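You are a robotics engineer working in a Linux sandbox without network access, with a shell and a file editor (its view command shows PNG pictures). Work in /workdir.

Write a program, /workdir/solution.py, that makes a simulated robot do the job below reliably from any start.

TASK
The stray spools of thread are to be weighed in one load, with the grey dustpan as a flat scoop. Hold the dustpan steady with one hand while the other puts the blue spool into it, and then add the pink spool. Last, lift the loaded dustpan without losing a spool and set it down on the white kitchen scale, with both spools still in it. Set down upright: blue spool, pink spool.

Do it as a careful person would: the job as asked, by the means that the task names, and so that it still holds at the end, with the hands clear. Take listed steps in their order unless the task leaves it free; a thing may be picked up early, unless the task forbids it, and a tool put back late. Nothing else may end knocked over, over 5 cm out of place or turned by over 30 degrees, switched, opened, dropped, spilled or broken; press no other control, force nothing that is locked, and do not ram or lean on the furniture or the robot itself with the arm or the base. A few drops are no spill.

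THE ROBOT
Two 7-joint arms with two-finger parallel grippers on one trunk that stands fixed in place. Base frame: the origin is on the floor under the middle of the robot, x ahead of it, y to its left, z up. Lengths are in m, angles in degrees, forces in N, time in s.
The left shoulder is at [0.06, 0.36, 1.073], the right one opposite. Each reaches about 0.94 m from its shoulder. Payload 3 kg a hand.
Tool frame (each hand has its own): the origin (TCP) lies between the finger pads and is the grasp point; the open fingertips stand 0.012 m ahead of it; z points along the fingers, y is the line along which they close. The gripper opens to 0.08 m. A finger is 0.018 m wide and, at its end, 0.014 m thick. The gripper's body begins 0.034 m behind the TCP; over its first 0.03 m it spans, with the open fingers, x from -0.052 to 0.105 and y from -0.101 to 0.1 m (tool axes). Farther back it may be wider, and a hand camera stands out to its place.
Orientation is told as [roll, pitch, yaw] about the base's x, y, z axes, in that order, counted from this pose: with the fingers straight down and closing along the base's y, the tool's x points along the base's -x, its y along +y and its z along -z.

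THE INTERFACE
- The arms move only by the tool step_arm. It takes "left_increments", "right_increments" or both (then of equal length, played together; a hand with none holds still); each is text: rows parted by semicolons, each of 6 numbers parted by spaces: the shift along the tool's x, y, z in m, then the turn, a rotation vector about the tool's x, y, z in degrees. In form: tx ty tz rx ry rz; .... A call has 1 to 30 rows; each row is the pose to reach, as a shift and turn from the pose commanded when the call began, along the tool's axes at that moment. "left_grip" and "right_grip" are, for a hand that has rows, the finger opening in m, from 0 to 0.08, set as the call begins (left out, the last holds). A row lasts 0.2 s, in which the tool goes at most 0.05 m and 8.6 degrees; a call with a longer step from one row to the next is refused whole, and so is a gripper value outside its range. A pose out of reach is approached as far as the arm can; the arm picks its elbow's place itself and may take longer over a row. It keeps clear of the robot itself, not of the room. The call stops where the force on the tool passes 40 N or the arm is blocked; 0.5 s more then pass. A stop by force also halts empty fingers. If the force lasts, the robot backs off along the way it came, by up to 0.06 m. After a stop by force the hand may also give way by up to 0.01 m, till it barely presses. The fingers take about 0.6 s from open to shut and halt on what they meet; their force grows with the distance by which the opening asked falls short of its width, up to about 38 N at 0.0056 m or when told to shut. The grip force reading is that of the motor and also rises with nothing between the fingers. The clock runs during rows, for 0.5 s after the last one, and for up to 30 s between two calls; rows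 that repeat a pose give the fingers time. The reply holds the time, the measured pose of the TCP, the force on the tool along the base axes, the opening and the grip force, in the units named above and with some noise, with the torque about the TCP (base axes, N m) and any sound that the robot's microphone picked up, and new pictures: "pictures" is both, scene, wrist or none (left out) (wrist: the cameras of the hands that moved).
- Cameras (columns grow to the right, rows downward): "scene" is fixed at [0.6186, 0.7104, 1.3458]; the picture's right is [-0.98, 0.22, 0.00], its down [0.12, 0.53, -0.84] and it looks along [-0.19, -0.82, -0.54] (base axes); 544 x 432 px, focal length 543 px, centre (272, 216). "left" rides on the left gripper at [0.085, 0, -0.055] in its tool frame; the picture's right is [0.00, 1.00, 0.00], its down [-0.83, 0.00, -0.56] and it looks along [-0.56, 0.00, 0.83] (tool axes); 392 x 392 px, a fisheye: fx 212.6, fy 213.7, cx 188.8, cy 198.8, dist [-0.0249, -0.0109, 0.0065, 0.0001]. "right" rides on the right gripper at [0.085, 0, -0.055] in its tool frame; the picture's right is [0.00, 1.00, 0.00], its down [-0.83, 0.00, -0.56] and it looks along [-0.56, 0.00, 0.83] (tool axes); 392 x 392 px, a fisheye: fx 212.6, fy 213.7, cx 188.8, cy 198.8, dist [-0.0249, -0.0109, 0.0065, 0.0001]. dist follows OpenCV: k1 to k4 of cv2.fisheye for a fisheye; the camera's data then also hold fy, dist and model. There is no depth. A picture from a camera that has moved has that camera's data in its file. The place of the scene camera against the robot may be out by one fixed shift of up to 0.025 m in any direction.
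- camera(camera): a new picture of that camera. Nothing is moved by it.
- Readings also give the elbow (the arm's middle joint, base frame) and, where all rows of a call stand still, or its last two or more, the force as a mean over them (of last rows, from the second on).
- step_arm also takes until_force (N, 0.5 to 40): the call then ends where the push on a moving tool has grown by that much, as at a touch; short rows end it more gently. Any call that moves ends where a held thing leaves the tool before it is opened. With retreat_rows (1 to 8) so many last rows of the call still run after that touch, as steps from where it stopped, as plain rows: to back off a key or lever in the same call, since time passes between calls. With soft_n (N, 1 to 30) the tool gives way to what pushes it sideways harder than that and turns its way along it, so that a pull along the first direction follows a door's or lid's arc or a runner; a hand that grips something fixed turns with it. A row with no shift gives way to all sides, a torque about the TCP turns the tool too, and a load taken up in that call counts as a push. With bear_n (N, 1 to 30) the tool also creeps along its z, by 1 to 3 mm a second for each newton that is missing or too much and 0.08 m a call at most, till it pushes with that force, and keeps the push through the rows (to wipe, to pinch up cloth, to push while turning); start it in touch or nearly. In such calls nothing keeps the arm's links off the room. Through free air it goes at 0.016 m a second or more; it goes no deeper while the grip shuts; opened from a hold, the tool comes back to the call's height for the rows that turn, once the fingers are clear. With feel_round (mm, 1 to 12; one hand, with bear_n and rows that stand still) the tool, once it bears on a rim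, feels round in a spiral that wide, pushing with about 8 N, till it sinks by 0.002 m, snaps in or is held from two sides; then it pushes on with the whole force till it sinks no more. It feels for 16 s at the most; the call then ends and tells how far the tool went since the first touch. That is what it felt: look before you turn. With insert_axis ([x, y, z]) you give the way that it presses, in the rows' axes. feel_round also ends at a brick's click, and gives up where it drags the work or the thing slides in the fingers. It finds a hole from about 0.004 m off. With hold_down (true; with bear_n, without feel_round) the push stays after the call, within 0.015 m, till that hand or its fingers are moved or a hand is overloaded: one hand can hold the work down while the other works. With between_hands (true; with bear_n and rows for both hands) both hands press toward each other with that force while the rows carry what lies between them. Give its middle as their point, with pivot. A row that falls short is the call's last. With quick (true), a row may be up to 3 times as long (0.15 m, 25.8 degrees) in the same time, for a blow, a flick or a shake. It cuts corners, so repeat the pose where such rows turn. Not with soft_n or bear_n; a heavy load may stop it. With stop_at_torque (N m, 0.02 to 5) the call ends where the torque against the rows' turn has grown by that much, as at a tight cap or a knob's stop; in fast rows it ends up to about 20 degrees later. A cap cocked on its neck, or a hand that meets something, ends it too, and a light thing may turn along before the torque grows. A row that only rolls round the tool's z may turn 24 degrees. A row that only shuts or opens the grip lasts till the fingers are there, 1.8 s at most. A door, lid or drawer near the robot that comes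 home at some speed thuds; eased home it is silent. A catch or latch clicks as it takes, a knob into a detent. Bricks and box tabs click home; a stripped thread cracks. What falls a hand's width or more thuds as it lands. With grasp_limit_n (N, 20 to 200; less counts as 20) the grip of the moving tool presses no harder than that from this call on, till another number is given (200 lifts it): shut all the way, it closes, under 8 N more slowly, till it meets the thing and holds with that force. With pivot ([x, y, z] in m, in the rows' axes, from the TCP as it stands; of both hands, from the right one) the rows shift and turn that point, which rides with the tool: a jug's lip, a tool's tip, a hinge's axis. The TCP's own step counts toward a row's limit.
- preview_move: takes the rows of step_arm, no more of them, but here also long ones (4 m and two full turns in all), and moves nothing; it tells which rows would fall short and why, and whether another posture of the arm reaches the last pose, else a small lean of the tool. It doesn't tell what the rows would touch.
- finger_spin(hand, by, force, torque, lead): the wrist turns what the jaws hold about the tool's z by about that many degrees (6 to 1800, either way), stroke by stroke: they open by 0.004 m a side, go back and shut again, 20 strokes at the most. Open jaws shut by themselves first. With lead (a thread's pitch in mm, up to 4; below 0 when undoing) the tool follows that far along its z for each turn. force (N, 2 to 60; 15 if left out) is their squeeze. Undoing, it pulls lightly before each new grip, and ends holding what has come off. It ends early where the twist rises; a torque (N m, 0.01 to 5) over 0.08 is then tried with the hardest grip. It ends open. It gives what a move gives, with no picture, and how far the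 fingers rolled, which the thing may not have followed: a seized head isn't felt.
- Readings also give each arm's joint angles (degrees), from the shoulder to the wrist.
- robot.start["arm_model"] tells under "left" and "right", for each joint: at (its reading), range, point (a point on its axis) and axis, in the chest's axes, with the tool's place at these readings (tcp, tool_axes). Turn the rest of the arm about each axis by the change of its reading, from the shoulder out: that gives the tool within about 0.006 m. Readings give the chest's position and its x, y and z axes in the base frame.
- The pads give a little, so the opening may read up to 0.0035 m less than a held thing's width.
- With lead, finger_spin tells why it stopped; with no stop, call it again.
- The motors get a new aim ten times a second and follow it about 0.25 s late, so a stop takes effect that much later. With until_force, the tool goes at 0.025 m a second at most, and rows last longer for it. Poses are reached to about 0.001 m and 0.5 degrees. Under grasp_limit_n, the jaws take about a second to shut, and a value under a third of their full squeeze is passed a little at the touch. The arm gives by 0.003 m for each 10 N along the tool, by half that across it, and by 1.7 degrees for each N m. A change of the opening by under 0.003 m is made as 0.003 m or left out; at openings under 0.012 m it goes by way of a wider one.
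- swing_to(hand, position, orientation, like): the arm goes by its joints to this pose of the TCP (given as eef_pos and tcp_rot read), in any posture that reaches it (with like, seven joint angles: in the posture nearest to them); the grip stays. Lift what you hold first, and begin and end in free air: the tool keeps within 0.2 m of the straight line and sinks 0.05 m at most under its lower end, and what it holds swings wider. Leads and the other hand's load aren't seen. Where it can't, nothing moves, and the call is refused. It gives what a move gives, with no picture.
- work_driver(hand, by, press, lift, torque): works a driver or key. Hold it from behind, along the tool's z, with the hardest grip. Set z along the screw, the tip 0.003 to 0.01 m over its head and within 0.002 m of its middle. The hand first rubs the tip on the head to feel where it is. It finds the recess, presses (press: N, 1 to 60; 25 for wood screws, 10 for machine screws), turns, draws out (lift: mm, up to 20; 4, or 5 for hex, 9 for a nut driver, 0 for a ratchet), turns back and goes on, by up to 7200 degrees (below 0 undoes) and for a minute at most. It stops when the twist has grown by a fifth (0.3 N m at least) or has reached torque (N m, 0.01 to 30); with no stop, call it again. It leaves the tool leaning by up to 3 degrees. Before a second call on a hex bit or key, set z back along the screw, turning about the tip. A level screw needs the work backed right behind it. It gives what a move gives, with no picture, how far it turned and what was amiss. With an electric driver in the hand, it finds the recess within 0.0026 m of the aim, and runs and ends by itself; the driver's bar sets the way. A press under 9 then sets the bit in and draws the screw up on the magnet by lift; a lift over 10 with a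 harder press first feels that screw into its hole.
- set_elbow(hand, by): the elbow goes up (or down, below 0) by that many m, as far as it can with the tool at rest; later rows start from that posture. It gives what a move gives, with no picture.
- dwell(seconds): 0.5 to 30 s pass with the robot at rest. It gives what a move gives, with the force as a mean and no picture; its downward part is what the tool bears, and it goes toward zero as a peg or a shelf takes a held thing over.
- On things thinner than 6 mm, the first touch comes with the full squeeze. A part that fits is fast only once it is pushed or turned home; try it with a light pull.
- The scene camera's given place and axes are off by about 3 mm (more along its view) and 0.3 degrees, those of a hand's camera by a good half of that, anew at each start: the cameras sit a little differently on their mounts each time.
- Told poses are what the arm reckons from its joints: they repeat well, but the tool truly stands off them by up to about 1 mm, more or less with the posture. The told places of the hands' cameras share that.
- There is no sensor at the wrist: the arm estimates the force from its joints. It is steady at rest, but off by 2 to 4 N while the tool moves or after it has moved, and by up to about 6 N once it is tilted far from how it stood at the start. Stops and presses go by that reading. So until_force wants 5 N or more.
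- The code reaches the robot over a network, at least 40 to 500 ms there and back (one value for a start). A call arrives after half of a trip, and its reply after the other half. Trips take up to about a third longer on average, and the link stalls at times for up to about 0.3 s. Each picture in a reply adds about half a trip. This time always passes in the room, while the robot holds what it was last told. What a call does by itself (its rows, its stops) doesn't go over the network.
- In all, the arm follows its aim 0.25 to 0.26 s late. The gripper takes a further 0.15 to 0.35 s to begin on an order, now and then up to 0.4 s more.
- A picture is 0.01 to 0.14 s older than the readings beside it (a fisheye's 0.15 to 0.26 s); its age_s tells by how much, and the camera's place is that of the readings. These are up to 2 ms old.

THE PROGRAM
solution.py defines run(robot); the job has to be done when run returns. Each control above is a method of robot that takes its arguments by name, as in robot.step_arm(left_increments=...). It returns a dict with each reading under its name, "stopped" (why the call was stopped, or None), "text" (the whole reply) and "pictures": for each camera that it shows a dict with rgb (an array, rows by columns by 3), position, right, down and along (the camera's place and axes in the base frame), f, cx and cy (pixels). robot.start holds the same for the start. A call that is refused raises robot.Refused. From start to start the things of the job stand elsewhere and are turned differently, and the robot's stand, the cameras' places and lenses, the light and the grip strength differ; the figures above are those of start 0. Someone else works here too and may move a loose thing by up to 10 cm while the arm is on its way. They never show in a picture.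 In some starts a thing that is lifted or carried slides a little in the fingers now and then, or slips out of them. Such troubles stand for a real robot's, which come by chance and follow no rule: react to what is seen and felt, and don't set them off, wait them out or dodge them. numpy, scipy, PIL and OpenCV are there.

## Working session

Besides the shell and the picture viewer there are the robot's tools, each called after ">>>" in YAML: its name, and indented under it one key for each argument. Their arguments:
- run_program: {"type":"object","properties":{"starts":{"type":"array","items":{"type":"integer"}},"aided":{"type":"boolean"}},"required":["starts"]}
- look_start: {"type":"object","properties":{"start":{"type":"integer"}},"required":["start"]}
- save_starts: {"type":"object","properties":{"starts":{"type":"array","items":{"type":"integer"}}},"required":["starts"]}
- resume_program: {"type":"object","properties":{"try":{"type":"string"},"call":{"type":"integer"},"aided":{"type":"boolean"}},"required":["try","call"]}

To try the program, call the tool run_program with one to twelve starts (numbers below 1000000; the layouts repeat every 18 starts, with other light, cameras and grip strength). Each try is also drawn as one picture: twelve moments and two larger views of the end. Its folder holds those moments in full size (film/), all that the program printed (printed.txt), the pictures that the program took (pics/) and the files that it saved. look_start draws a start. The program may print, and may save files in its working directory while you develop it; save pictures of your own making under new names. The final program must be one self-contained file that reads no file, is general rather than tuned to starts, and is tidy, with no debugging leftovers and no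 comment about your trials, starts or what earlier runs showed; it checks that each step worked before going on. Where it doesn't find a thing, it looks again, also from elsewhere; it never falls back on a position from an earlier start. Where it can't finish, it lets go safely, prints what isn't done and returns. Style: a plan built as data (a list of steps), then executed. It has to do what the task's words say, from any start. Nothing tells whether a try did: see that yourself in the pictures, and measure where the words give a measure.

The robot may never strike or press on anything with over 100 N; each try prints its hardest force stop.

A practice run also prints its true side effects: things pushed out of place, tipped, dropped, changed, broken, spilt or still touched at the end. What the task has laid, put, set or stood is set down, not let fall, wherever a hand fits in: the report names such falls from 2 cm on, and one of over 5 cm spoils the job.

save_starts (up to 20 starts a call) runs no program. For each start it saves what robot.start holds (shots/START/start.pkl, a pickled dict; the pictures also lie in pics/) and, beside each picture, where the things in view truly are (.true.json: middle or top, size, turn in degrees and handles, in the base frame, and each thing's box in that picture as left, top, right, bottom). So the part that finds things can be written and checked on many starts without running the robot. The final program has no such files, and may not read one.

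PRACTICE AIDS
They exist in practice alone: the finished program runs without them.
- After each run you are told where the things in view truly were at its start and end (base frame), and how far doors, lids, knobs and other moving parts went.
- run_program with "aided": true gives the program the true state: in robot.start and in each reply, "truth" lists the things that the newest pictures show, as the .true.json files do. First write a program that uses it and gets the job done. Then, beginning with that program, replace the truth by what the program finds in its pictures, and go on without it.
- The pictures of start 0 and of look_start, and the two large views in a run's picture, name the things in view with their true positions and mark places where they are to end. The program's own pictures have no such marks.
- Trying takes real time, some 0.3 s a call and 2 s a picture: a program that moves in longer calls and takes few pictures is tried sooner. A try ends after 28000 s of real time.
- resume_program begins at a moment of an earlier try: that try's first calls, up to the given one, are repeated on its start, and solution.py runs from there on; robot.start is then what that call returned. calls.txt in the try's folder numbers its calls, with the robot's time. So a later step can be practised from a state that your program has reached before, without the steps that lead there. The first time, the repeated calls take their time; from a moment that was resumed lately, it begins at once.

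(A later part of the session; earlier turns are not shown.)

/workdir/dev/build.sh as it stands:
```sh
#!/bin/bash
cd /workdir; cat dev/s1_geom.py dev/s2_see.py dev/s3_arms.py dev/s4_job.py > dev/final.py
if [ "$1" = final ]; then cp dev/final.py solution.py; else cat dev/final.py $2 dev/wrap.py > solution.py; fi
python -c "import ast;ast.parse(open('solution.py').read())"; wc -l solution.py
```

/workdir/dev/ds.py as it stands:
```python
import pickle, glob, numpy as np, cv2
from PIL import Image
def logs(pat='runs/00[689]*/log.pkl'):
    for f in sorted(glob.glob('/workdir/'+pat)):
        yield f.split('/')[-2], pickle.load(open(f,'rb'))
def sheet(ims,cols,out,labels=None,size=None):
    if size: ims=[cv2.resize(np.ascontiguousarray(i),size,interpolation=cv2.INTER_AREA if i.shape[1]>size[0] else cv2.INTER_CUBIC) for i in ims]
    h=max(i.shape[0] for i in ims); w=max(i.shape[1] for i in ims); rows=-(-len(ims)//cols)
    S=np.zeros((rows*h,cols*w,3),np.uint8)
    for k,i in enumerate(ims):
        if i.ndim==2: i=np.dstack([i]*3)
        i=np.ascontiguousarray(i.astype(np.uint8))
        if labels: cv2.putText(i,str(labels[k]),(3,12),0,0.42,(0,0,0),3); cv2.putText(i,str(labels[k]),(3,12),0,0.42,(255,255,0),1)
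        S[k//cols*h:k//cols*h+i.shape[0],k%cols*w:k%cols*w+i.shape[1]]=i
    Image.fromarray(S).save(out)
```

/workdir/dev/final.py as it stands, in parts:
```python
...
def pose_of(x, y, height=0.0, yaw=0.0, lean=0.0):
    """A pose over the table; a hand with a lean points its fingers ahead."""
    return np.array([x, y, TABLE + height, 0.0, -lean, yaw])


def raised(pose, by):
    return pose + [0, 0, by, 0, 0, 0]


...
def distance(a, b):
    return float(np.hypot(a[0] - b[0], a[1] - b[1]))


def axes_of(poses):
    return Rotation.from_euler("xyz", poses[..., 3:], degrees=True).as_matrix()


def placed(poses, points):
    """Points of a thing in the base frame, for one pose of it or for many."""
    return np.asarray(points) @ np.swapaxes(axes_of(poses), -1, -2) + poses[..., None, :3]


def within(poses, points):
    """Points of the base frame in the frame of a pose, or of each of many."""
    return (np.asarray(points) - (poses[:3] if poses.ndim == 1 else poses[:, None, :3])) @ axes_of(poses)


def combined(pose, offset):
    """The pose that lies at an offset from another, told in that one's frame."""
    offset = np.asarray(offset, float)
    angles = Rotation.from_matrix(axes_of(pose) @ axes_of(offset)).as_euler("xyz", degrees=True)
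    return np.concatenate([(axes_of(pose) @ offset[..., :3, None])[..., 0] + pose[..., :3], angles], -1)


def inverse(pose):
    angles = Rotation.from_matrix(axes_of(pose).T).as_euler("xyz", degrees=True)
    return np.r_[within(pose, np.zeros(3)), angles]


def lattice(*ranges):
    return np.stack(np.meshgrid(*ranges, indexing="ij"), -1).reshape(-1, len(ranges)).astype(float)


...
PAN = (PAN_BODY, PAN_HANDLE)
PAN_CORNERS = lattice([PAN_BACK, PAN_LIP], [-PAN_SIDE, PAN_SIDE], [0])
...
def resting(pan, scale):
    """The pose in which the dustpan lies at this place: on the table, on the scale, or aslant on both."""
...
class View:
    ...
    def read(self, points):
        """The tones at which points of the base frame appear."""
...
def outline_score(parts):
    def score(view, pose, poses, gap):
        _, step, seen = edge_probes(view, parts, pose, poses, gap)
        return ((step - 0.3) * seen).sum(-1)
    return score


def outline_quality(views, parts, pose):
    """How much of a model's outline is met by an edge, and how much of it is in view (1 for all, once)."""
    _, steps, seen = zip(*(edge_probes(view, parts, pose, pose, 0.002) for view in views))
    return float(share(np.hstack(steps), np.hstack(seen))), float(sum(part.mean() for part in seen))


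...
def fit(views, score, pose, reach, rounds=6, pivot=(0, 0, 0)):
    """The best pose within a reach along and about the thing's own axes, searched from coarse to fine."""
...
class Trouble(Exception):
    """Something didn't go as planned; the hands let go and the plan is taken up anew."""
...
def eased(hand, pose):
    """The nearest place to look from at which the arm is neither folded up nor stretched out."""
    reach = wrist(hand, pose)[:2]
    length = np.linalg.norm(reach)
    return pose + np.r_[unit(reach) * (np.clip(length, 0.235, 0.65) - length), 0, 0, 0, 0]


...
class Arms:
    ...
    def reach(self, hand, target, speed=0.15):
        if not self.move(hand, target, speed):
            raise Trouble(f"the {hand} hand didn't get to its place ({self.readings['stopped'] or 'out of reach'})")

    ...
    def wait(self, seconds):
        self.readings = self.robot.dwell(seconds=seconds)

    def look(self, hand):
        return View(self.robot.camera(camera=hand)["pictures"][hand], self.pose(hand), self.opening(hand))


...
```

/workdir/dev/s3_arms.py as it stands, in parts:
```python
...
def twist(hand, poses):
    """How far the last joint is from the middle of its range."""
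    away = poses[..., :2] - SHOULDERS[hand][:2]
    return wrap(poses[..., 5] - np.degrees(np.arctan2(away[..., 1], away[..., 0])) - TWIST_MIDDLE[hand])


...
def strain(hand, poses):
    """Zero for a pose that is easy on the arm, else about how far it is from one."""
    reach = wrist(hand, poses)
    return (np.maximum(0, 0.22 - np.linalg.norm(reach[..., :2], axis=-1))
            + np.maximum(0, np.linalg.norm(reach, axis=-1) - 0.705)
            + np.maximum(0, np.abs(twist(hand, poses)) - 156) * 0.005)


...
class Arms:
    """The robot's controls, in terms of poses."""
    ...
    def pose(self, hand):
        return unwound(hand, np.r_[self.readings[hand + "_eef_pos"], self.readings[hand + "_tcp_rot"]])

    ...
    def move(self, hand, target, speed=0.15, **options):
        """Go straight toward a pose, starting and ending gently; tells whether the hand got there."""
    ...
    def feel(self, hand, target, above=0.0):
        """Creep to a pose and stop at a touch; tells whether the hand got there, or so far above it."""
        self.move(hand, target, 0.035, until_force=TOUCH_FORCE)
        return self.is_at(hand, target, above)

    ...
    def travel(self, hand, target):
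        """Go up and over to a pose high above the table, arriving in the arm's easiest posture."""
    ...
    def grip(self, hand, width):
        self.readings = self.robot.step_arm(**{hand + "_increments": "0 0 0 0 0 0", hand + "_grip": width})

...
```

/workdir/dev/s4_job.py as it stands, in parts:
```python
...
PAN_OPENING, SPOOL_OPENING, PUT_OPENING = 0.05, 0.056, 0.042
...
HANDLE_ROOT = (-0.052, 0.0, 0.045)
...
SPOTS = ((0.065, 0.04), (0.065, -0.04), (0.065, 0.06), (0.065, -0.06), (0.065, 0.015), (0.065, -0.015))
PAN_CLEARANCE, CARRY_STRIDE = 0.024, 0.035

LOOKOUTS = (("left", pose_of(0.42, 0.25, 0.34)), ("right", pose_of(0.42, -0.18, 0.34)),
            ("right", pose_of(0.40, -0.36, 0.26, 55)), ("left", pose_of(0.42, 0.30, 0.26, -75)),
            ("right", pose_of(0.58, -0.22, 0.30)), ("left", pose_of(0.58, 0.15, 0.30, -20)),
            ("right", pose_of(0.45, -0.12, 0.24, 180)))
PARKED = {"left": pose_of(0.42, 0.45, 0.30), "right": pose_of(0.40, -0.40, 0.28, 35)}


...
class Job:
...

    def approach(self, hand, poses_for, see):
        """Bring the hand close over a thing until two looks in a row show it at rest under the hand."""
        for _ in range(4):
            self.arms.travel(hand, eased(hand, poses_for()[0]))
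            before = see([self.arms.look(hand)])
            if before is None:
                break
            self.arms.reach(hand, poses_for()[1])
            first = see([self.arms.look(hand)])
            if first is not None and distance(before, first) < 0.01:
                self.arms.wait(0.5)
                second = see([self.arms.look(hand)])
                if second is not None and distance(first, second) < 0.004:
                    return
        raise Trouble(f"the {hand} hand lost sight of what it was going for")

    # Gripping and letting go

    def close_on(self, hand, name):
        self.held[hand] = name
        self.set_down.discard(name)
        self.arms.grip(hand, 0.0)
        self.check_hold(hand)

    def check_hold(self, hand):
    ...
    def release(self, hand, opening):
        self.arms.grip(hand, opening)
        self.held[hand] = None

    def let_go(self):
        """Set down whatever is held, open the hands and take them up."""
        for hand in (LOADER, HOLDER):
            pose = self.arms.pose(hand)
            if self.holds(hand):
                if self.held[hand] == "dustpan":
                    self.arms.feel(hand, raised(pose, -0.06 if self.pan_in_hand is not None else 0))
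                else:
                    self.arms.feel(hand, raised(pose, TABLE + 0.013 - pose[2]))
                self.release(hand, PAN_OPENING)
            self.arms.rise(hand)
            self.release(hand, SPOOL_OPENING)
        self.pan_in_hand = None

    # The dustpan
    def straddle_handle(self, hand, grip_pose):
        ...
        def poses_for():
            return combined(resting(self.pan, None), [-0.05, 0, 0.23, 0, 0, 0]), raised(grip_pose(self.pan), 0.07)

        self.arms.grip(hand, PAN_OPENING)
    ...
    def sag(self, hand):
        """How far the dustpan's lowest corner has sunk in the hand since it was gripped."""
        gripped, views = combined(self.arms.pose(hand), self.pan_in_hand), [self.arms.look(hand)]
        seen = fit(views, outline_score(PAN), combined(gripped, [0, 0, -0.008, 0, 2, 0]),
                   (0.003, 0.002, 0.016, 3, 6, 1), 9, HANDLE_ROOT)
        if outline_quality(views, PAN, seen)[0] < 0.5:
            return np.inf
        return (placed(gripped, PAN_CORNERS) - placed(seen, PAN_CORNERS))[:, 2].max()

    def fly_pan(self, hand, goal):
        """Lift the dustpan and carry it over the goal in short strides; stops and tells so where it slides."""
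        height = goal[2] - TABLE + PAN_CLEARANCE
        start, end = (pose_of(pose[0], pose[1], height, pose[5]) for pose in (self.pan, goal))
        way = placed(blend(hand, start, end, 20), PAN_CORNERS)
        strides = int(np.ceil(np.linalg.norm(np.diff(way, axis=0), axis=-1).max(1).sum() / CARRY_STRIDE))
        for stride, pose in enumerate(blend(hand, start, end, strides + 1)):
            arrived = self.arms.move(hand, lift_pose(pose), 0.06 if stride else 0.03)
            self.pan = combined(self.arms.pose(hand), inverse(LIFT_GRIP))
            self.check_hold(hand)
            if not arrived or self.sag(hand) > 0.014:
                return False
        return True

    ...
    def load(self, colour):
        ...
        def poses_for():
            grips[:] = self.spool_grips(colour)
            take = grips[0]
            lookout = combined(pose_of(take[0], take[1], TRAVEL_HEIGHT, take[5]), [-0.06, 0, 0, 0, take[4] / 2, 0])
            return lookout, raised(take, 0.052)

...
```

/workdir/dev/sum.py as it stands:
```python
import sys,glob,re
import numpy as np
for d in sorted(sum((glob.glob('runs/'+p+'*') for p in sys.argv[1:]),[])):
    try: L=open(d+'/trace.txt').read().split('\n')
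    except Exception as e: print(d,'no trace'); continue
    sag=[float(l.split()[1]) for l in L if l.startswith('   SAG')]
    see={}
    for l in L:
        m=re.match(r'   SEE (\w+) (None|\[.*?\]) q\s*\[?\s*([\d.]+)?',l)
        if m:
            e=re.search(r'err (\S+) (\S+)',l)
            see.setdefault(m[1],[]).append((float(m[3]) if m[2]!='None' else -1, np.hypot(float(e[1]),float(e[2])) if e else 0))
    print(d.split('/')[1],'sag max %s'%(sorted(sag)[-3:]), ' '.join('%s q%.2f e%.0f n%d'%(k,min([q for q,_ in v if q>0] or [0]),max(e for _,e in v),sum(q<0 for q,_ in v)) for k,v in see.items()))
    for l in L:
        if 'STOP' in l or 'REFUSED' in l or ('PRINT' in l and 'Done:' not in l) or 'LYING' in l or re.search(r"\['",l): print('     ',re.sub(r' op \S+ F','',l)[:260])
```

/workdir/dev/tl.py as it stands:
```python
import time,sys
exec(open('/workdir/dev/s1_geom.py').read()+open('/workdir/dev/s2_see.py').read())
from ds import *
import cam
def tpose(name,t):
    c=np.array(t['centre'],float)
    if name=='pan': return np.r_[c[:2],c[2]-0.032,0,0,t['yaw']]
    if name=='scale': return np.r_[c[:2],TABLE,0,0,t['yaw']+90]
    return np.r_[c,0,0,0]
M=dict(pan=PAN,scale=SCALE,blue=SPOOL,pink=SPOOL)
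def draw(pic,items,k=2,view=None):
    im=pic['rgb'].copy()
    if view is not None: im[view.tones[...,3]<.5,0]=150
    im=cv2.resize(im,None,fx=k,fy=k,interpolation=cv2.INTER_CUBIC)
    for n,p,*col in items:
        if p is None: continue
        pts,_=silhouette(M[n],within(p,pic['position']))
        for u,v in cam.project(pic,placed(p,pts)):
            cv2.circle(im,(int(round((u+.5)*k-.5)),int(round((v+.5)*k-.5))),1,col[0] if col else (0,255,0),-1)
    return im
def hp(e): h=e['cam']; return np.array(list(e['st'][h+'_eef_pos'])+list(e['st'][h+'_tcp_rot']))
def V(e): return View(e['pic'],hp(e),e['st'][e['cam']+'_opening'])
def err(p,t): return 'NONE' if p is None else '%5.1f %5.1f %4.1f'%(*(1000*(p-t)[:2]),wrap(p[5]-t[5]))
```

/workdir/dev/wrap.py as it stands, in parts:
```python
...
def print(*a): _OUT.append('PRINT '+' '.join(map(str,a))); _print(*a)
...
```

View /workdir/tmp/a.png

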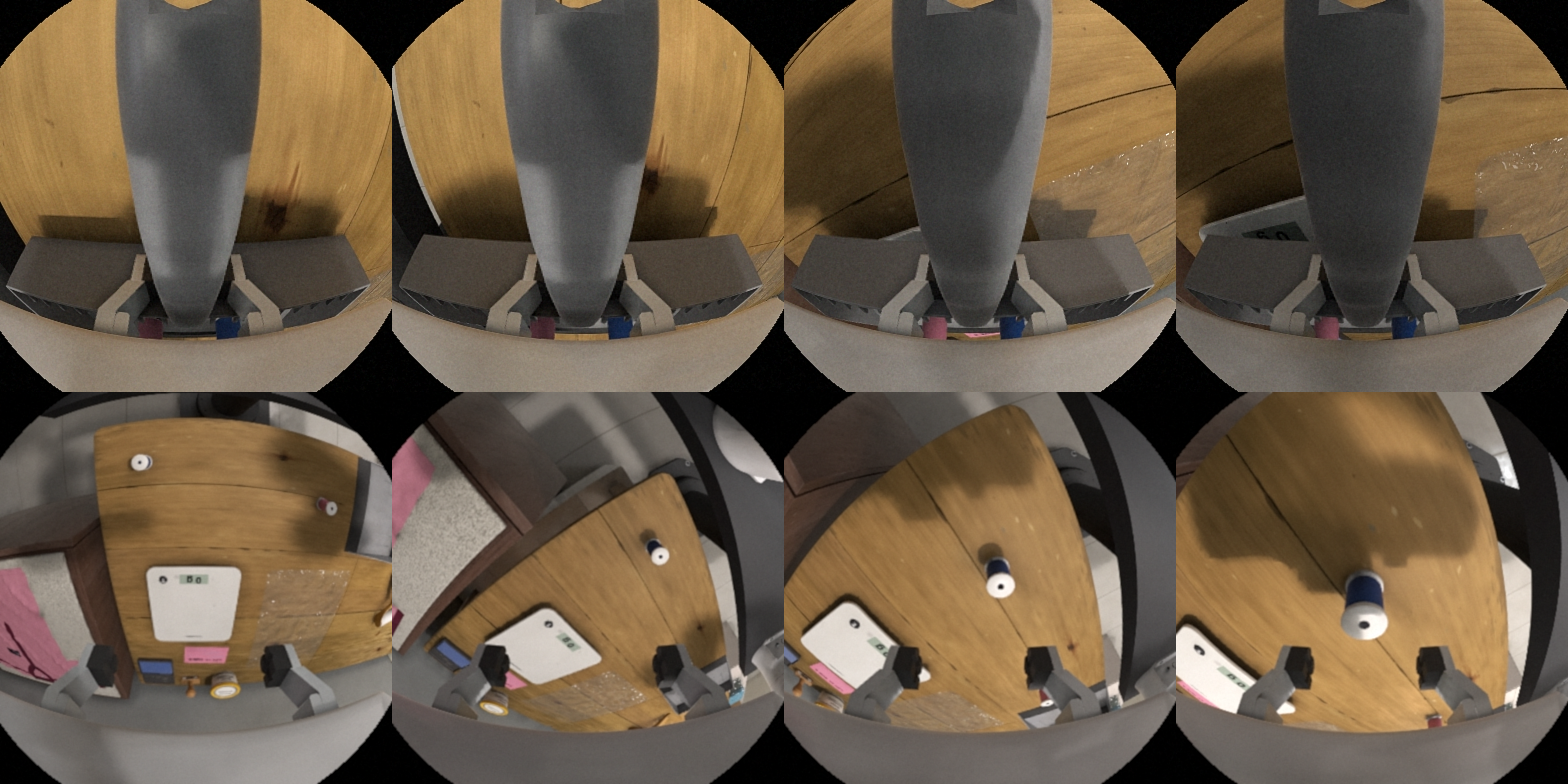

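```bash
cd /workdir && cat > dev/t8.py <<'EOF'
import sys; sys.path.insert(0,'dev')
from tl import *
LIFT_GRIP = np.array([-0.0545, 0, 0.033, 0, -3, 0]); HANDLE_ROOT = (-0.052, 0.0, 0.045)
sc=outline_score(PAN)
def drop(a,b): return (placed(a, PAN_CORNERS) - placed(b, PAN_CORNERS))[:, 2].max()
def m0(views,g): return fit(views, sc, combined(g, [0, 0, -0.008, 0, 2, 0]),(0.003, 0.002, 0.016, 3, 6, 1), 9, HANDLE_ROOT)
def m1(views,g):
    fits=[fit(views,sc,combined(g,[0,0,-z,0,p,0]),(0.001,0.001,0.005,1.5,2.5,0.5),6,HANDLE_ROOT) for z,p in ((0,0),(0.008,2),(0.016,4))]
    return max(fits,key=lambda f:sc(views[0],f,f,0.001))
def m2(views,g):
    off=lattice([0],[0],np.arange(-0.024,0.0021,0.001),np.arange(-3,3.1,1),np.arange(-1,8,0.5),[0])
    off[:, :3] += HANDLE_ROOT - axes_of(off) @ np.asarray(HANDLE_ROOT, float)
    P=combined(g,off); return P[sc(views[0],g,P,0.0012).argmax()]
for name,L in logs('runs/01[34]*/log.pkl'):
    out={k:[] for k in range(3)}; T=[0,0,0]; tl=[]
    for e in L:
        if e['tag'].endswith('grip_to_lift/look'):
            v=[V(e)]; seen=fit(v,sc,combined(hp(e),inverse(LIFT_GRIP)),(0.006, 0.006, 0.005, 3, 3, 3), 8, HANDLE_ROOT)
            inh=combined(inverse(hp(e)),seen); print(name,'grip',np.round(combined(inverse(combined(hp(e),inverse(LIFT_GRIP))),seen),4),np.round(outline_quality(v,PAN,seen),2))
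        elif e['tag'].endswith('sag/look'):
            v=[V(e)]; g=combined(hp(e),inh); tl.append(e['known']['pan']['tilt'])
            for k,m in enumerate((m0,m1,m2)):
                t=time.time(); s=m(v,g); T[k]+=time.time()-t; out[k].append(round(1e3*drop(g,s)))
    print('  tilt',' '.join('%2d'%x for x in tl))
    for k in out: print('  m%d  '%k,' '.join('%2d'%x for x in out[k]),'%.2fs'%(T[k]/len(tl)))
EOF
python dev/t8.py
```

```text
013_start1 grip [-1.100e-03 -6.000e-04  3.000e-04 -4.546e-01  3.952e-01 -5.504e-01] [0.98 0.5 ]
  tilt  1  1  1  0  1  1  1  1  1  1  1  1  1  1  1  1  2  2  1  1  1  2
  m0    4  5  4  3  4  6  4  7  4  6  7  6 10  7  5  7  8 11 10  7  9  6 0.08s
  m1    3  5  5  4  6  5  5  6  6  6  8  6  7  6  6  9  8  8  8  7  7  7 0.15s
  m2    0  2  0  2  2  2  2  4  4  2  4  2  2  4  1  4  4  4  3 16  7  3 0.07s
014_start10 grip [-9.000e-04  2.600e-03  3.000e-04 -2.280e-01  5.853e-01  1.029e-01] [0.96 0.49]
014_start10 grip [-1.700e-03  7.000e-04 -3.000e-04  1.409e-01  4.052e-01  4.360e-02] [0.99 0.51]
  tilt  0  0  0  0  0  0  0  0  0  0  0  0  1  0  1  0  0  0  0  1  0  0  0  0  0  0  0  0  0  0  0  0  0  0  0  1
  m0    1  4  2  0  0  1  3  4  1  6  2  2  1  2  5  4  3  3  4  3  0  1  1  3  0  5  0  0  1  0  1  1  2  2  3  2 0.08s
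  m1    1  1  0  0  1  0  0 -1  1  4  0  2  2  2  0  4  2  2  2  2  1  2  1  3  2  1  0  1  1  1  2  2  3  3  3  2 0.15s
  m2    0  0 -1  2  2  0  2  0  2  5  1  1  2  2  4  1  2  2  2  2  0  0  0  0  0  2  2  2  0  2  2  2  0  2  4  2 0.07s
014_start12 grip [ 0.0018 -0.0031 -0.0006  0.1696  0.5099 -0.1595] [0.97 0.52]
  tilt  1  1  0  0  0  0  0  0  0  0  0  0  0  0  0  0  0  0  1  0  0  0  0  1  0
  m0    1  2  0  0  1  2  2  2  4  3  2  3  5  8  5  5  2  4  6  8  5  8 13  1  2 0.08s
  m1    0  0  0  0  0 -1 -1 -1 -1  1  1  1  2  1  3  2  1  3  1  1  2  2  2  3  3 0.15s
  m2    0  0 -1  0 -1 -1  0 -1  1  2  2  4  2  2  2  2  2  1  2  2  2  4  5  2  4 0.06s
014_start16 grip [ 3.100e-03 -6.000e-04 -2.300e-03 -3.322e-01 -3.948e-01 -6.376e-01] [0.97 0.53]
  tilt  0  1  0  1  0  0  0  0  0  0  0  0  0  1  0  0  0  1  0
  m0    6  7  5  7  2  4  4  4  3  5  7  8  8  7  6  6  9  5  5 0.08s
  m1    2  2  2  6  2  2  2  5  5  4  5  5  5  5  5  6  5  6  8 0.15s
  m2    0  1  0  0  0  0  0  0  1  0  1  3  3  1  3  5  1  2  3 0.07s
014_start4 grip [-1.900e-03  1.100e-03  2.000e-04 -2.038e-01  5.809e-01 -8.400e-03] [0.97 0.48]
  tilt  0  0  0  0  0  0  0  1  0  0  0  0  0  0  0  0  0  0  0  0  0  0  0
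  m0    0  1  2  1  2  2  1  2  1  2  2  2  7  4  3  3  2  3  2  5  3  3  2 0.08s
  m1    0  0  0  0  2  0  0  0  2  2  3  2  2  4  2  1  2  2  1  3  5  2  3 0.15s
  m2    0  0  0  0  0  0  0  0  2  2  2  2  2  1  0  1  1  2  0  2  0  2  2 0.07s
014_start6 grip [ 0.0008 -0.0021 -0.0019 -0.7763  0.2063 -0.1673] [0.98 0.53]
014_start6 grip [-1.500e-03 -6.000e-04 -2.400e-03  2.054e-01  8.073e-01 -4.880e-02] [0.89 0.54]
  tilt  2  1  2  1  2  2  2  1  2  1  2  2  2  2  2  2  2  2  2  2  1  1  1  1
  m0   11  9  6 11 10 11  8 11 11 11 12 11 11 10  9 13 11 12 13 27  3  7  4  5 0.08s
  m1    7  7  7  6  6  6  6  8 10  9  9 10  9  9  9  8  8 10 11 10  1  0  4  1 0.15s
  m2   10 10  9  4 10  7  8  7  9  9  9  9 10  8  8  8  9  8 11  9  2  0  0  1 0.07s
014_start8 grip [-2.7000e-03 -1.3000e-03 -8.0000e-04  2.7400e-02  1.0758e+00 -9.2300e-02] [0.93 0.51]
014_start8 grip [-0.0007  0.      0.0009  0.1789  0.416  -0.2543] [0.99 0.49]
  tilt  0  0  0  0  0  0  0  0  0  0  0  0  0  0  0  0  0  0  0  0  0  0  0  0  0  0  0  0  0  0  0  0  0  1
  m0    2  0  1  0  0  0  0  1  1  2  0  1  0  2  3  4  3  6  1  1  0  3  4  4  4  2  0  3  3  2 11  5  2  2 0.08s
  m1    0  0  0 -1 -1 -1  0  0  0 -1  0  1 -1 -1  0  0  0  3  0  0  0  4  0  0  2  2  0  3  0  1  0  2  0  2 0.15s
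  m2   -1 -1 -1 -1 -1 -1  0 -1 -1 -1 -1  0 -1 -1  0  2  1  3  1  0  0  2  0  0  0  0  0  0  0  0  0  0  2  5 0.07s
```

```bash
cd /workdir && cat > dev/t9.py <<'EOF'
import sys; sys.path.insert(0,'dev')
from tl import *
exec(open('dev/s3_arms.py').read())
L=pickle.load(open('runs/014_start12/log.pkl','rb'))
e=L[1]; v0=V(e); h0=hp(e)
def cover(pose,P):
    Q=placed(h0,within(pose,P)); ok=v0.read(Q)[:,3]>0
    for d in ([.02,0,0],[-.02,0,0],[0,.02,0],[0,-.02,0]): ok&=v0.read(placed(h0,within(pose,P+d)))[:,3]>0
    eye=placed(pose,within(h0,v0.eye))[0]; r=P-eye; dist=np.linalg.norm(r,axis=1); ang=np.degrees(np.arccos(-r[:,2]/dist))
    return ok&(ang>33)&(ang<68)&(dist<0.55)
LOOK=eval(sys.argv[1])
xs=np.arange(.85,.14,-.05); ys=np.arange(.55,-.5,-.05)
P=lattice(xs,ys,[.762])
C=np.array([cover(pose_of(*p[1:]),P) for p in LOOK])
for p in LOOK: print(p,round(float(strain(p[0],pose_of(*p[1:]))),3),round(float(twist(p[0],pose_of(*p[1:])))))
first=np.where(C.any(0),C.argmax(0),9).reshape(len(xs),-1); n=C.sum(0).reshape(len(xs),-1)
print('     ',''.join('%2d'%abs(round(y*10)) if round(y*20)%2==0 else '  ' for y in ys))
for x,a,b in zip(xs,first,n): print('%.2f '%x,''.join(' %s'%('.' if k==9 else k) for k in a),'   ',''.join(' %s'%(k or '.') for k in b))
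EOF
python dev/t9.py '[("left",0.42, 0.25, 0.34), ("right",0.42, -0.18, 0.34),("right",0.40, -0.36, 0.26, 55), ("left",0.42, 0.30, 0.26, -75),("right",0.58, -0.22, 0.30), ("left",0.58, 0.15, 0.30, -20),("right",0.45, -0.12, 0.24, 180)]'
python dev/t9.py '[("left",0.42, 0.25, 0.34), ("right",0.42, -0.18, 0.34),("right",0.48, -0.22, 0.22, 170),("right",0.40, -0.36, 0.22, 70), ("left",0.42, 0.30, 0.22, -90),("right",0.55, 0, 0.22,180), ("right",0.58, -0.22, 0.26), ("left",0.58, 0.15, 0.26, -20)]'
```

```text
('left', 0.42, 0.25, 0.34) 0.0 62
('right', 0.42, -0.18, 0.34) 0.0 -72
('right', 0.4, -0.36, 0.26, 55) 0.0 10
('left', 0.42, 0.3, 0.26, -75) 0.0 -21
('right', 0.58, -0.22, 0.3) 0.0 -60
('left', 0.58, 0.15, 0.3, -20) 0.0 47
('right', 0.45, -0.12, 0.24, 180) 0.0 103
         5   4   3   2   1   0   1   2   3   4  
0.85   . . . 5 3 3 5 5 5 5 5 5 5 4 4 4 4 4 4 . .      . . . 1 2 2 1 1 1 1 1 1 1 1 1 1 1 1 1 . .
0.80   . . 5 3 3 3 3 3 3 5 4 4 4 4 4 4 4 4 2 2 2      . . 1 2 2 2 2 2 2 1 2 2 2 2 1 1 1 1 2 2 2
0.75   . 5 3 3 3 3 3 3 3 4 4 4 4 4 4 4 4 4 2 2 2      . 1 2 2 2 2 2 2 2 2 2 2 2 2 1 1 1 1 2 2 2
0.70   5 5 3 0 0 0 0 0 0 0 4 4 1 1 1 1 1 1 1 2 2      1 1 2 3 3 3 2 2 2 2 2 2 3 3 3 2 1 2 3 2 2
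0.65   5 0 0 0 0 0 0 0 0 0 0 0 1 1 1 1 1 1 1 1 2      1 3 3 3 3 2 2 2 2 2 3 5 3 3 3 3 2 2 2 3 2
0.60   0 0 0 0 0 0 0 0 0 0 0 0 0 1 1 1 1 1 1 1 1      1 3 3 3 2 2 2 3 3 4 5 4 4 3 3 3 2 3 2 2 3
0.55   0 0 0 0 . . 3 3 1 0 0 0 0 2 2 2 2 1 1 1 1      1 3 2 2 . . 1 2 3 5 4 4 5 2 2 2 2 3 3 3 3
0.50   0 0 0 5 . . . 3 1 1 0 0 0 0 2 2 2 2 6 1 1      1 1 2 1 . . . 2 4 4 4 5 4 3 2 2 2 2 1 2 3
0.45   0 0 . . . . . 1 1 1 1 0 0 0 2 2 2 6 6 1 1      1 1 . . . . . 2 3 4 4 3 4 3 2 2 2 1 1 2 3
0.40   0 0 . . . . 6 1 1 1 3 0 0 0 2 2 6 6 6 6 1      1 1 . . . . 1 2 3 3 2 4 3 3 2 2 1 1 1 1 2
0.35   0 0 . . . . 6 1 1 1 3 0 0 0 0 2 6 6 6 6 1      1 1 . . . . 1 2 3 3 2 2 2 3 3 2 1 1 1 1 2
0.30   0 0 . . . . 6 1 1 1 6 0 0 0 2 2 6 6 6 6 1      1 1 . . . . 1 3 3 3 1 3 3 3 2 2 1 1 1 1 2
0.25   0 0 . . . . 3 3 1 1 1 0 2 2 2 2 2 . . 6 6      1 1 . . . . 2 2 3 2 2 3 2 2 2 2 1 . . 1 1
0.20   . . . 3 3 3 3 3 3 3 3 2 2 2 2 2 2 2 . . 6      . . . 1 1 1 1 2 1 1 1 3 2 2 2 2 1 1 . . 1
0.15   . . . . 3 3 3 3 3 3 3 3 2 2 2 2 2 2 2 2 .      . . . . 1 1 1 1 1 1 1 2 2 2 2 2 2 1 1 1 .
('left', 0.42, 0.25, 0.34) 0.0 62
('right', 0.42, -0.18, 0.34) 0.0 -72
('right', 0.48, -0.22, 0.22, 170) 0.0 107
('right', 0.4, -0.36, 0.22, 70) 0.0 25
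('left', 0.42, 0.3, 0.22, -90) 0.0 -36
('right', 0.55, 0, 0.22, 180) 0.0 99
('right', 0.58, -0.22, 0.26) 0.0 -60
('left', 0.58, 0.15, 0.26, -20) 0.0 47
         5   4   3   2   1   0   1   2   3   4  
0.85   . . 7 7 7 . . 4 7 7 7 7 7 6 6 6 6 6 3 . .      . . 1 1 1 . . 2 1 1 1 1 1 2 1 1 1 1 2 . .
0.80   . 7 7 7 7 7 4 4 4 4 6 7 7 6 6 6 3 3 3 . .      . 1 1 1 1 1 2 2 2 3 2 1 1 1 1 1 2 2 2 . .
0.75   7 7 7 7 4 4 4 4 4 4 4 6 6 6 6 6 3 3 3 3 6      1 1 1 1 2 2 2 2 3 3 3 2 2 1 1 1 2 2 2 2 1
0.70   . 7 7 0 0 0 0 0 0 0 6 6 1 1 1 1 1 1 1 3 3      . 1 1 3 3 3 3 3 4 4 2 2 3 3 2 3 2 3 3 2 2
0.65   . 0 0 0 0 0 0 0 0 0 0 0 1 1 1 1 1 1 1 1 3      . 2 2 3 3 3 2 4 3 2 4 4 4 4 2 3 3 2 3 3 2
0.60   0 0 0 0 0 0 0 0 0 0 0 0 0 1 1 1 1 1 1 1 1      1 2 3 3 3 2 3 4 3 3 3 5 6 3 3 3 3 3 2 4 3
0.55   0 0 0 0 . 5 4 4 1 0 0 0 0 3 3 3 3 1 1 1 1      1 1 2 2 . 1 2 2 4 3 4 6 6 2 3 3 3 3 3 3 4
0.50   0 0 0 7 . 5 5 4 1 1 0 0 0 0 3 3 3 3 5 1 1      1 1 1 1 . 1 1 2 4 5 5 6 5 4 3 3 2 2 1 3 3
0.45   0 0 . . 5 5 5 1 1 1 1 0 0 0 3 3 3 5 5 1 1      1 1 . . 1 1 1 3 4 4 5 6 6 6 3 2 2 1 1 3 3
0.40   0 0 . 5 5 5 5 1 1 1 2 0 0 0 2 2 3 2 2 2 1      1 1 . 1 1 1 1 4 4 4 3 6 7 6 3 3 2 2 2 2 2
0.35   0 0 . . 5 5 5 1 1 1 2 0 0 0 0 2 2 2 2 2 1      1 1 . . 1 1 1 3 3 4 3 3 3 3 3 2 3 2 2 1 2
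0.30   0 0 . . 5 5 4 1 1 1 4 0 0 0 2 2 2 2 2 2 1      1 1 . . 1 1 1 2 3 4 2 3 3 3 1 2 2 2 2 1 2
0.25   0 0 . 4 4 4 4 4 1 1 1 0 5 2 2 2 2 2 . . 2      1 1 . 1 1 1 1 1 2 2 2 2 1 2 2 2 2 2 . . 1
0.20   . . . 4 4 4 4 4 4 5 5 5 2 2 2 2 2 3 3 3 2      . . . 1 1 1 1 1 2 1 1 1 3 3 3 2 2 1 1 1 2
0.15   . . . . 4 4 4 4 4 4 5 5 2 2 2 2 2 3 3 3 .      . . . . 1 1 1 1 1 1 1 1 3 2 2 2 2 1 1 1 .
```

```bash
cd /workdir && cat > dev/x1.py <<'EOF'

def run(robot):
    a=Arms(robot); a.grip('right',0.042)
    for lean,yaw,x,y in ((-55,205,.49,-.14),(-65,205,.49,-.14),(-75,205,.49,-.14),(20,30,.45,-.17),(30,30,.45,-.17),(40,30,.45,-.17)):
        a.travel('right',pose_of(x,y,0.16,yaw,lean))
        a.move('right',pose_of(x,y,0.07,yaw,lean),0.1)
        a.feel('right',pose_of(x,y,0.0,yaw,lean))
        print(lean,a.pose('right').round(4).tolist(),np.round(a.readings['right_joint angles']).tolist(),(a.readings['stopped'] or '')[:70],a.readings['right_ft_force'])
        if lean in(-65,30): robot.camera(camera='scene')
EOF
cat dev/s1_geom.py dev/s2_see.py dev/s3_arms.py dev/x1.py > solution.py
```

```text
(no output)
```

>>> run_program:
  starts: [6]
  aided: true

```text
start 6: the program ran to its end; ended at 50 s after 26 calls; force stops 0; side effects: none; picture: runs/015_start6/film.png
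truly, at the start (base frame, m): dustpan middle [0.38, 0.308, 0.772], turned -90.0 degrees; thread spool middle [0.414, 0.031, 0.761], turned 117.0 degrees; dustpan top [0.38, 0.27, 0.745], turned -90.0 degrees; thread spool middle [0.273, -0.053, 0.761], turned 1.0 degrees; kitchen scale pan top [0.663, -0.17, 0.758], turned -90.0 degrees; kitchen scale middle [0.645, -0.17, 0.749], turned -90.0 degrees; kitchen scale tare button middle [0.563, -0.235, 0.759], slid to -0.0 (shut 0.0, open 0.002); lint roller middle [0.621, 0.523, 0.763], turned -69.0 degrees; lot card middle [0.835, -0.13, 0.741], turned -93.0 degrees; sticky roll middle [0.701, 0.553, 0.763], turned to -0.0 degrees (shut 0.0, open 360.0); flat poly bag middle [0.722, 0.131, 0.742], its own corners [[0.536, 0.254, 0.744], [0.545, -0.005, 0.747], [0.918, 0.007, 0.74], [0.909, 0.267, 0.741]], 100% lying open; lid middle [0.965, -0.06, 0.796], turned -90.0 degrees; ink pad middle [0.925, -0.285, 0.748], turned -90.0 degrees; rubber stamp middle [0.965, -0.175, 0.779], turned -82.0 degrees; button tub middle [0.965, -0.06, 0.769], turned -90.0 degrees
truly, at the end (base frame, m): dustpan middle [0.38, 0.308, 0.772], turned -90.0 degrees; thread spool middle [0.414, 0.031, 0.761], turned 117.0 degrees; dustpan top [0.38, 0.27, 0.745], turned -90.0 degrees; thread spool middle [0.273, -0.053, 0.761], turned 1.0 degrees; kitchen scale pan top [0.663, -0.17, 0.758], turned -90.0 degrees; kitchen scale tare button middle [0.563, -0.235, 0.759], slid to -0.0 (shut 0.0, open 0.002); kitchen scale middle [0.645, -0.17, 0.749], turned -90.0 degrees; lint roller middle [0.621, 0.523, 0.763], turned -69.0 degrees; pale pink shirt middle [0.399, -0.107, 0.422], its own corners [[0.514, -0.092, 0.421], [0.508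, -0.145, 0.421], [0.501, -0.043, 0.422], [0.485, -0.19, 0.423]], 30% lying open; sticky roll middle [0.701, 0.553, 0.763], turned to -0.0 degrees (shut 0.0, open 360.0); flat poly bag middle [0.722, 0.131, 0.742], its own corners [[0.536, 0.254, 0.744], [0.545, -0.005, 0.747], [0.918, 0.007, 0.74], [0.909, 0.267, 0.741]], 100% lying open; lot card middle [0.835, -0.13, 0.741], turned -93.0 degrees
truly, parts that move: kitchen scale tare button slides from 0 (shut) to 2 (open) mm: -0 at the start, -0 to -0 on the way, -0 at the end; sticky roll turns from 0 (shut) to 360 (open) degrees: -0 at the start, -0 to -0 on the way, -0 at the end
-55 [0.4899, -0.1399, 0.8343, -0.3, 54.8, 204.7] [-66.0, 71.0, 69.0, 150.0, -164.0, 49.0, -83.0]  [-3.5, -5.0, 0.7]
-65 [0.4896, -0.1388, 0.8973, 0.2, 61.3, 205.2] [-72.0, 70.0, 77.0, 155.0, -164.0, 50.0, -83.0]  [-2.5, -5.7, 1.1]
-75 [0.4892, -0.137, 0.8977, 0.2, 61.3, 205.2] [-72.0, 68.0, 77.0, 155.0, -164.0, 50.0, -81.0]  [-3.0, -4.8, 0.7]
20 [0.4507, -0.1698, 0.7553, -0.1, -19.9, 30.0] [50.0, 29.0, -14.0, 135.0, 133.0, 5.0, -124.0] stopped in row 13 (right hand): the force on the tool changed by as mu [-3.7, -1.2, -0.2]
30 [0.4505, -0.17, 0.811, -0.4, -29.8, 30.2] [16.0, 22.0, 8.0, 161.0, 0.0, -33.0, -7.0]  [-1.8, -3.3, 1.3]
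40 [0.4502, -0.1707, 0.7631, -0.2, -39.5, 29.9] [116.0, 70.0, -61.0, 151.0, 154.0, 50.0, -93.0] stopped in row 11 (right hand): the force on the tool changed by as mu [-2.1, -2.7, 0.5]
```

View /workdir/runs/015_start6/film.png

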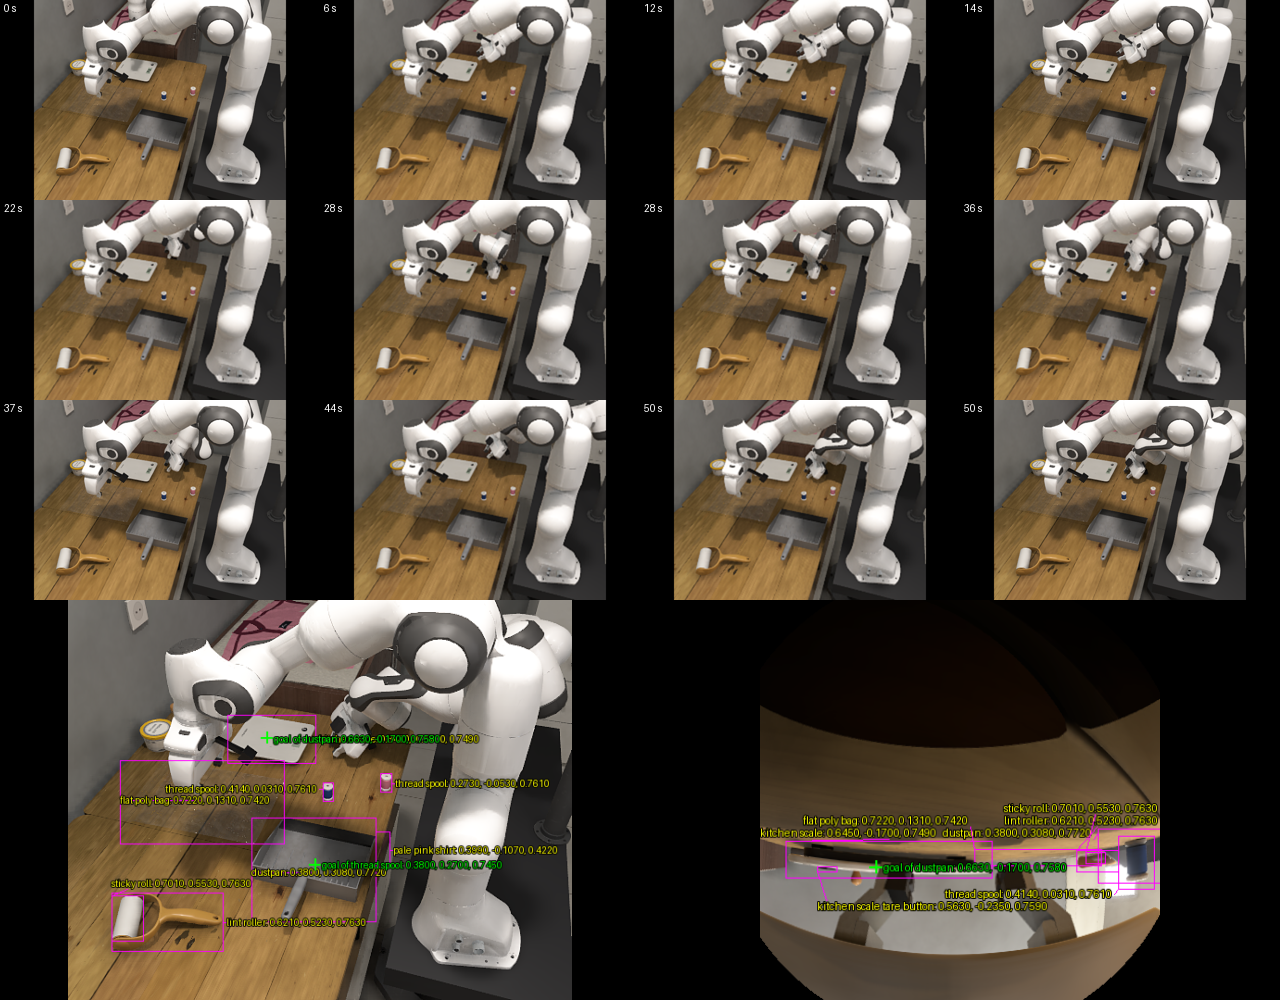

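```bash
cd /workdir
python - <<'EOF'
p='dev/s4_job.py'; s=open(p).read()
old=s[s.index("LOOKOUTS = "):s.index("PARKED = ")]
s=s.replace(old,'''LOOKOUTS = (("left", pose_of(0.42, 0.25, 0.34)), ("right", pose_of(0.42, -0.18, 0.34)),
            ("right", pose_of(0.48, -0.22, 0.22, 170)), ("right", pose_of(0.40, -0.36, 0.22, 70)),
            ("left", pose_of(0.42, 0.30, 0.22, -90)), ("right", pose_of(0.55, 0.0, 0.22, 180)),
            ("right", pose_of(0.58, -0.22, 0.26)), ("left", pose_of(0.58, 0.15, 0.26, -20)),
            ("left", pose_of(0.50, 0.45, 0.26)), ("right", pose_of(0.40, 0.10, 0.20, 90)))
''')
old=s[s.index("    def approach(self"):s.index("    # Gripping and letting go")]
s=s.replace(old,'''    def approach(self, hand, poses_for, see):
        """Bring the hand close over a thing until two looks in a row show it at rest under the hand."""
        for _ in range(4):
            self.arms.travel(hand, eased(hand, poses_for()[0]))
            see([self.arms.look(hand)])
            _, close, expected = poses_for()
            self.arms.reach(hand, close)
            first = see([self.arms.look(hand)])
            self.arms.wait(0.5)
            second = see([self.arms.look(hand)])
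            if second is None:
                break
            if first is not None and distance(first, second) < 0.004 and distance(expected, second) < 0.01:
                return
        raise Trouble(f"the {hand} hand lost sight of what it was going for")

''')
s=s.replace('''            return combined(resting(self.pan, None), [-0.05, 0, 0.23, 0, 0, 0]), raised(grip_pose(self.pan), 0.07)
''','''            lookout = combined(resting(self.pan, None), [-0.05, 0, 0.23, 0, 0, 0])
            return lookout, raised(grip_pose(self.pan), 0.07), self.pan
''')
s=s.replace("return lookout, raised(take, 0.052)","return lookout, raised(take, 0.052), take")
old=s[s.index("        seen = fit(views, outline_score(PAN), combined(gripped, [0, 0, -0.008"):s.index("        if outline_quality(views, PAN, seen)[0] < 0.5")]
s=s.replace(old,'''        guesses = combined(gripped, np.outer(range(4), [0, 0, -0.008, 0, 2, 0]))
        fits = [fit(views, outline_score(PAN), guess, (0.001, 0.001, 0.005, 1.5, 2.5, 0.5), pivot=HANDLE_ROOT)
                for guess in guesses]
        seen = max(fits, key=lambda pose: outline_score(PAN)(views[0], pose, pose, 0.001))
''')
s=s.replace("self.sag(hand) > 0.014","self.sag(hand) > MOST_SAG").replace("PAN_CLEARANCE, CARRY_STRIDE = 0.024, 0.035","PAN_CLEARANCE, MOST_SAG, CARRY_STRIDE = 0.025, 0.016, 0.035")
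s=s.replace('''            self.release(hand, SPOOL_OPENING)
        self.pan_in_hand = None''','''            self.release(hand, SPOOL_OPENING)
            self.arms.travel(hand, PARKED[hand])
        self.pan_in_hand = None''')
open(p,'w').write(s)
EOF
dev/build.sh
```

```text
1065 solution.py
```

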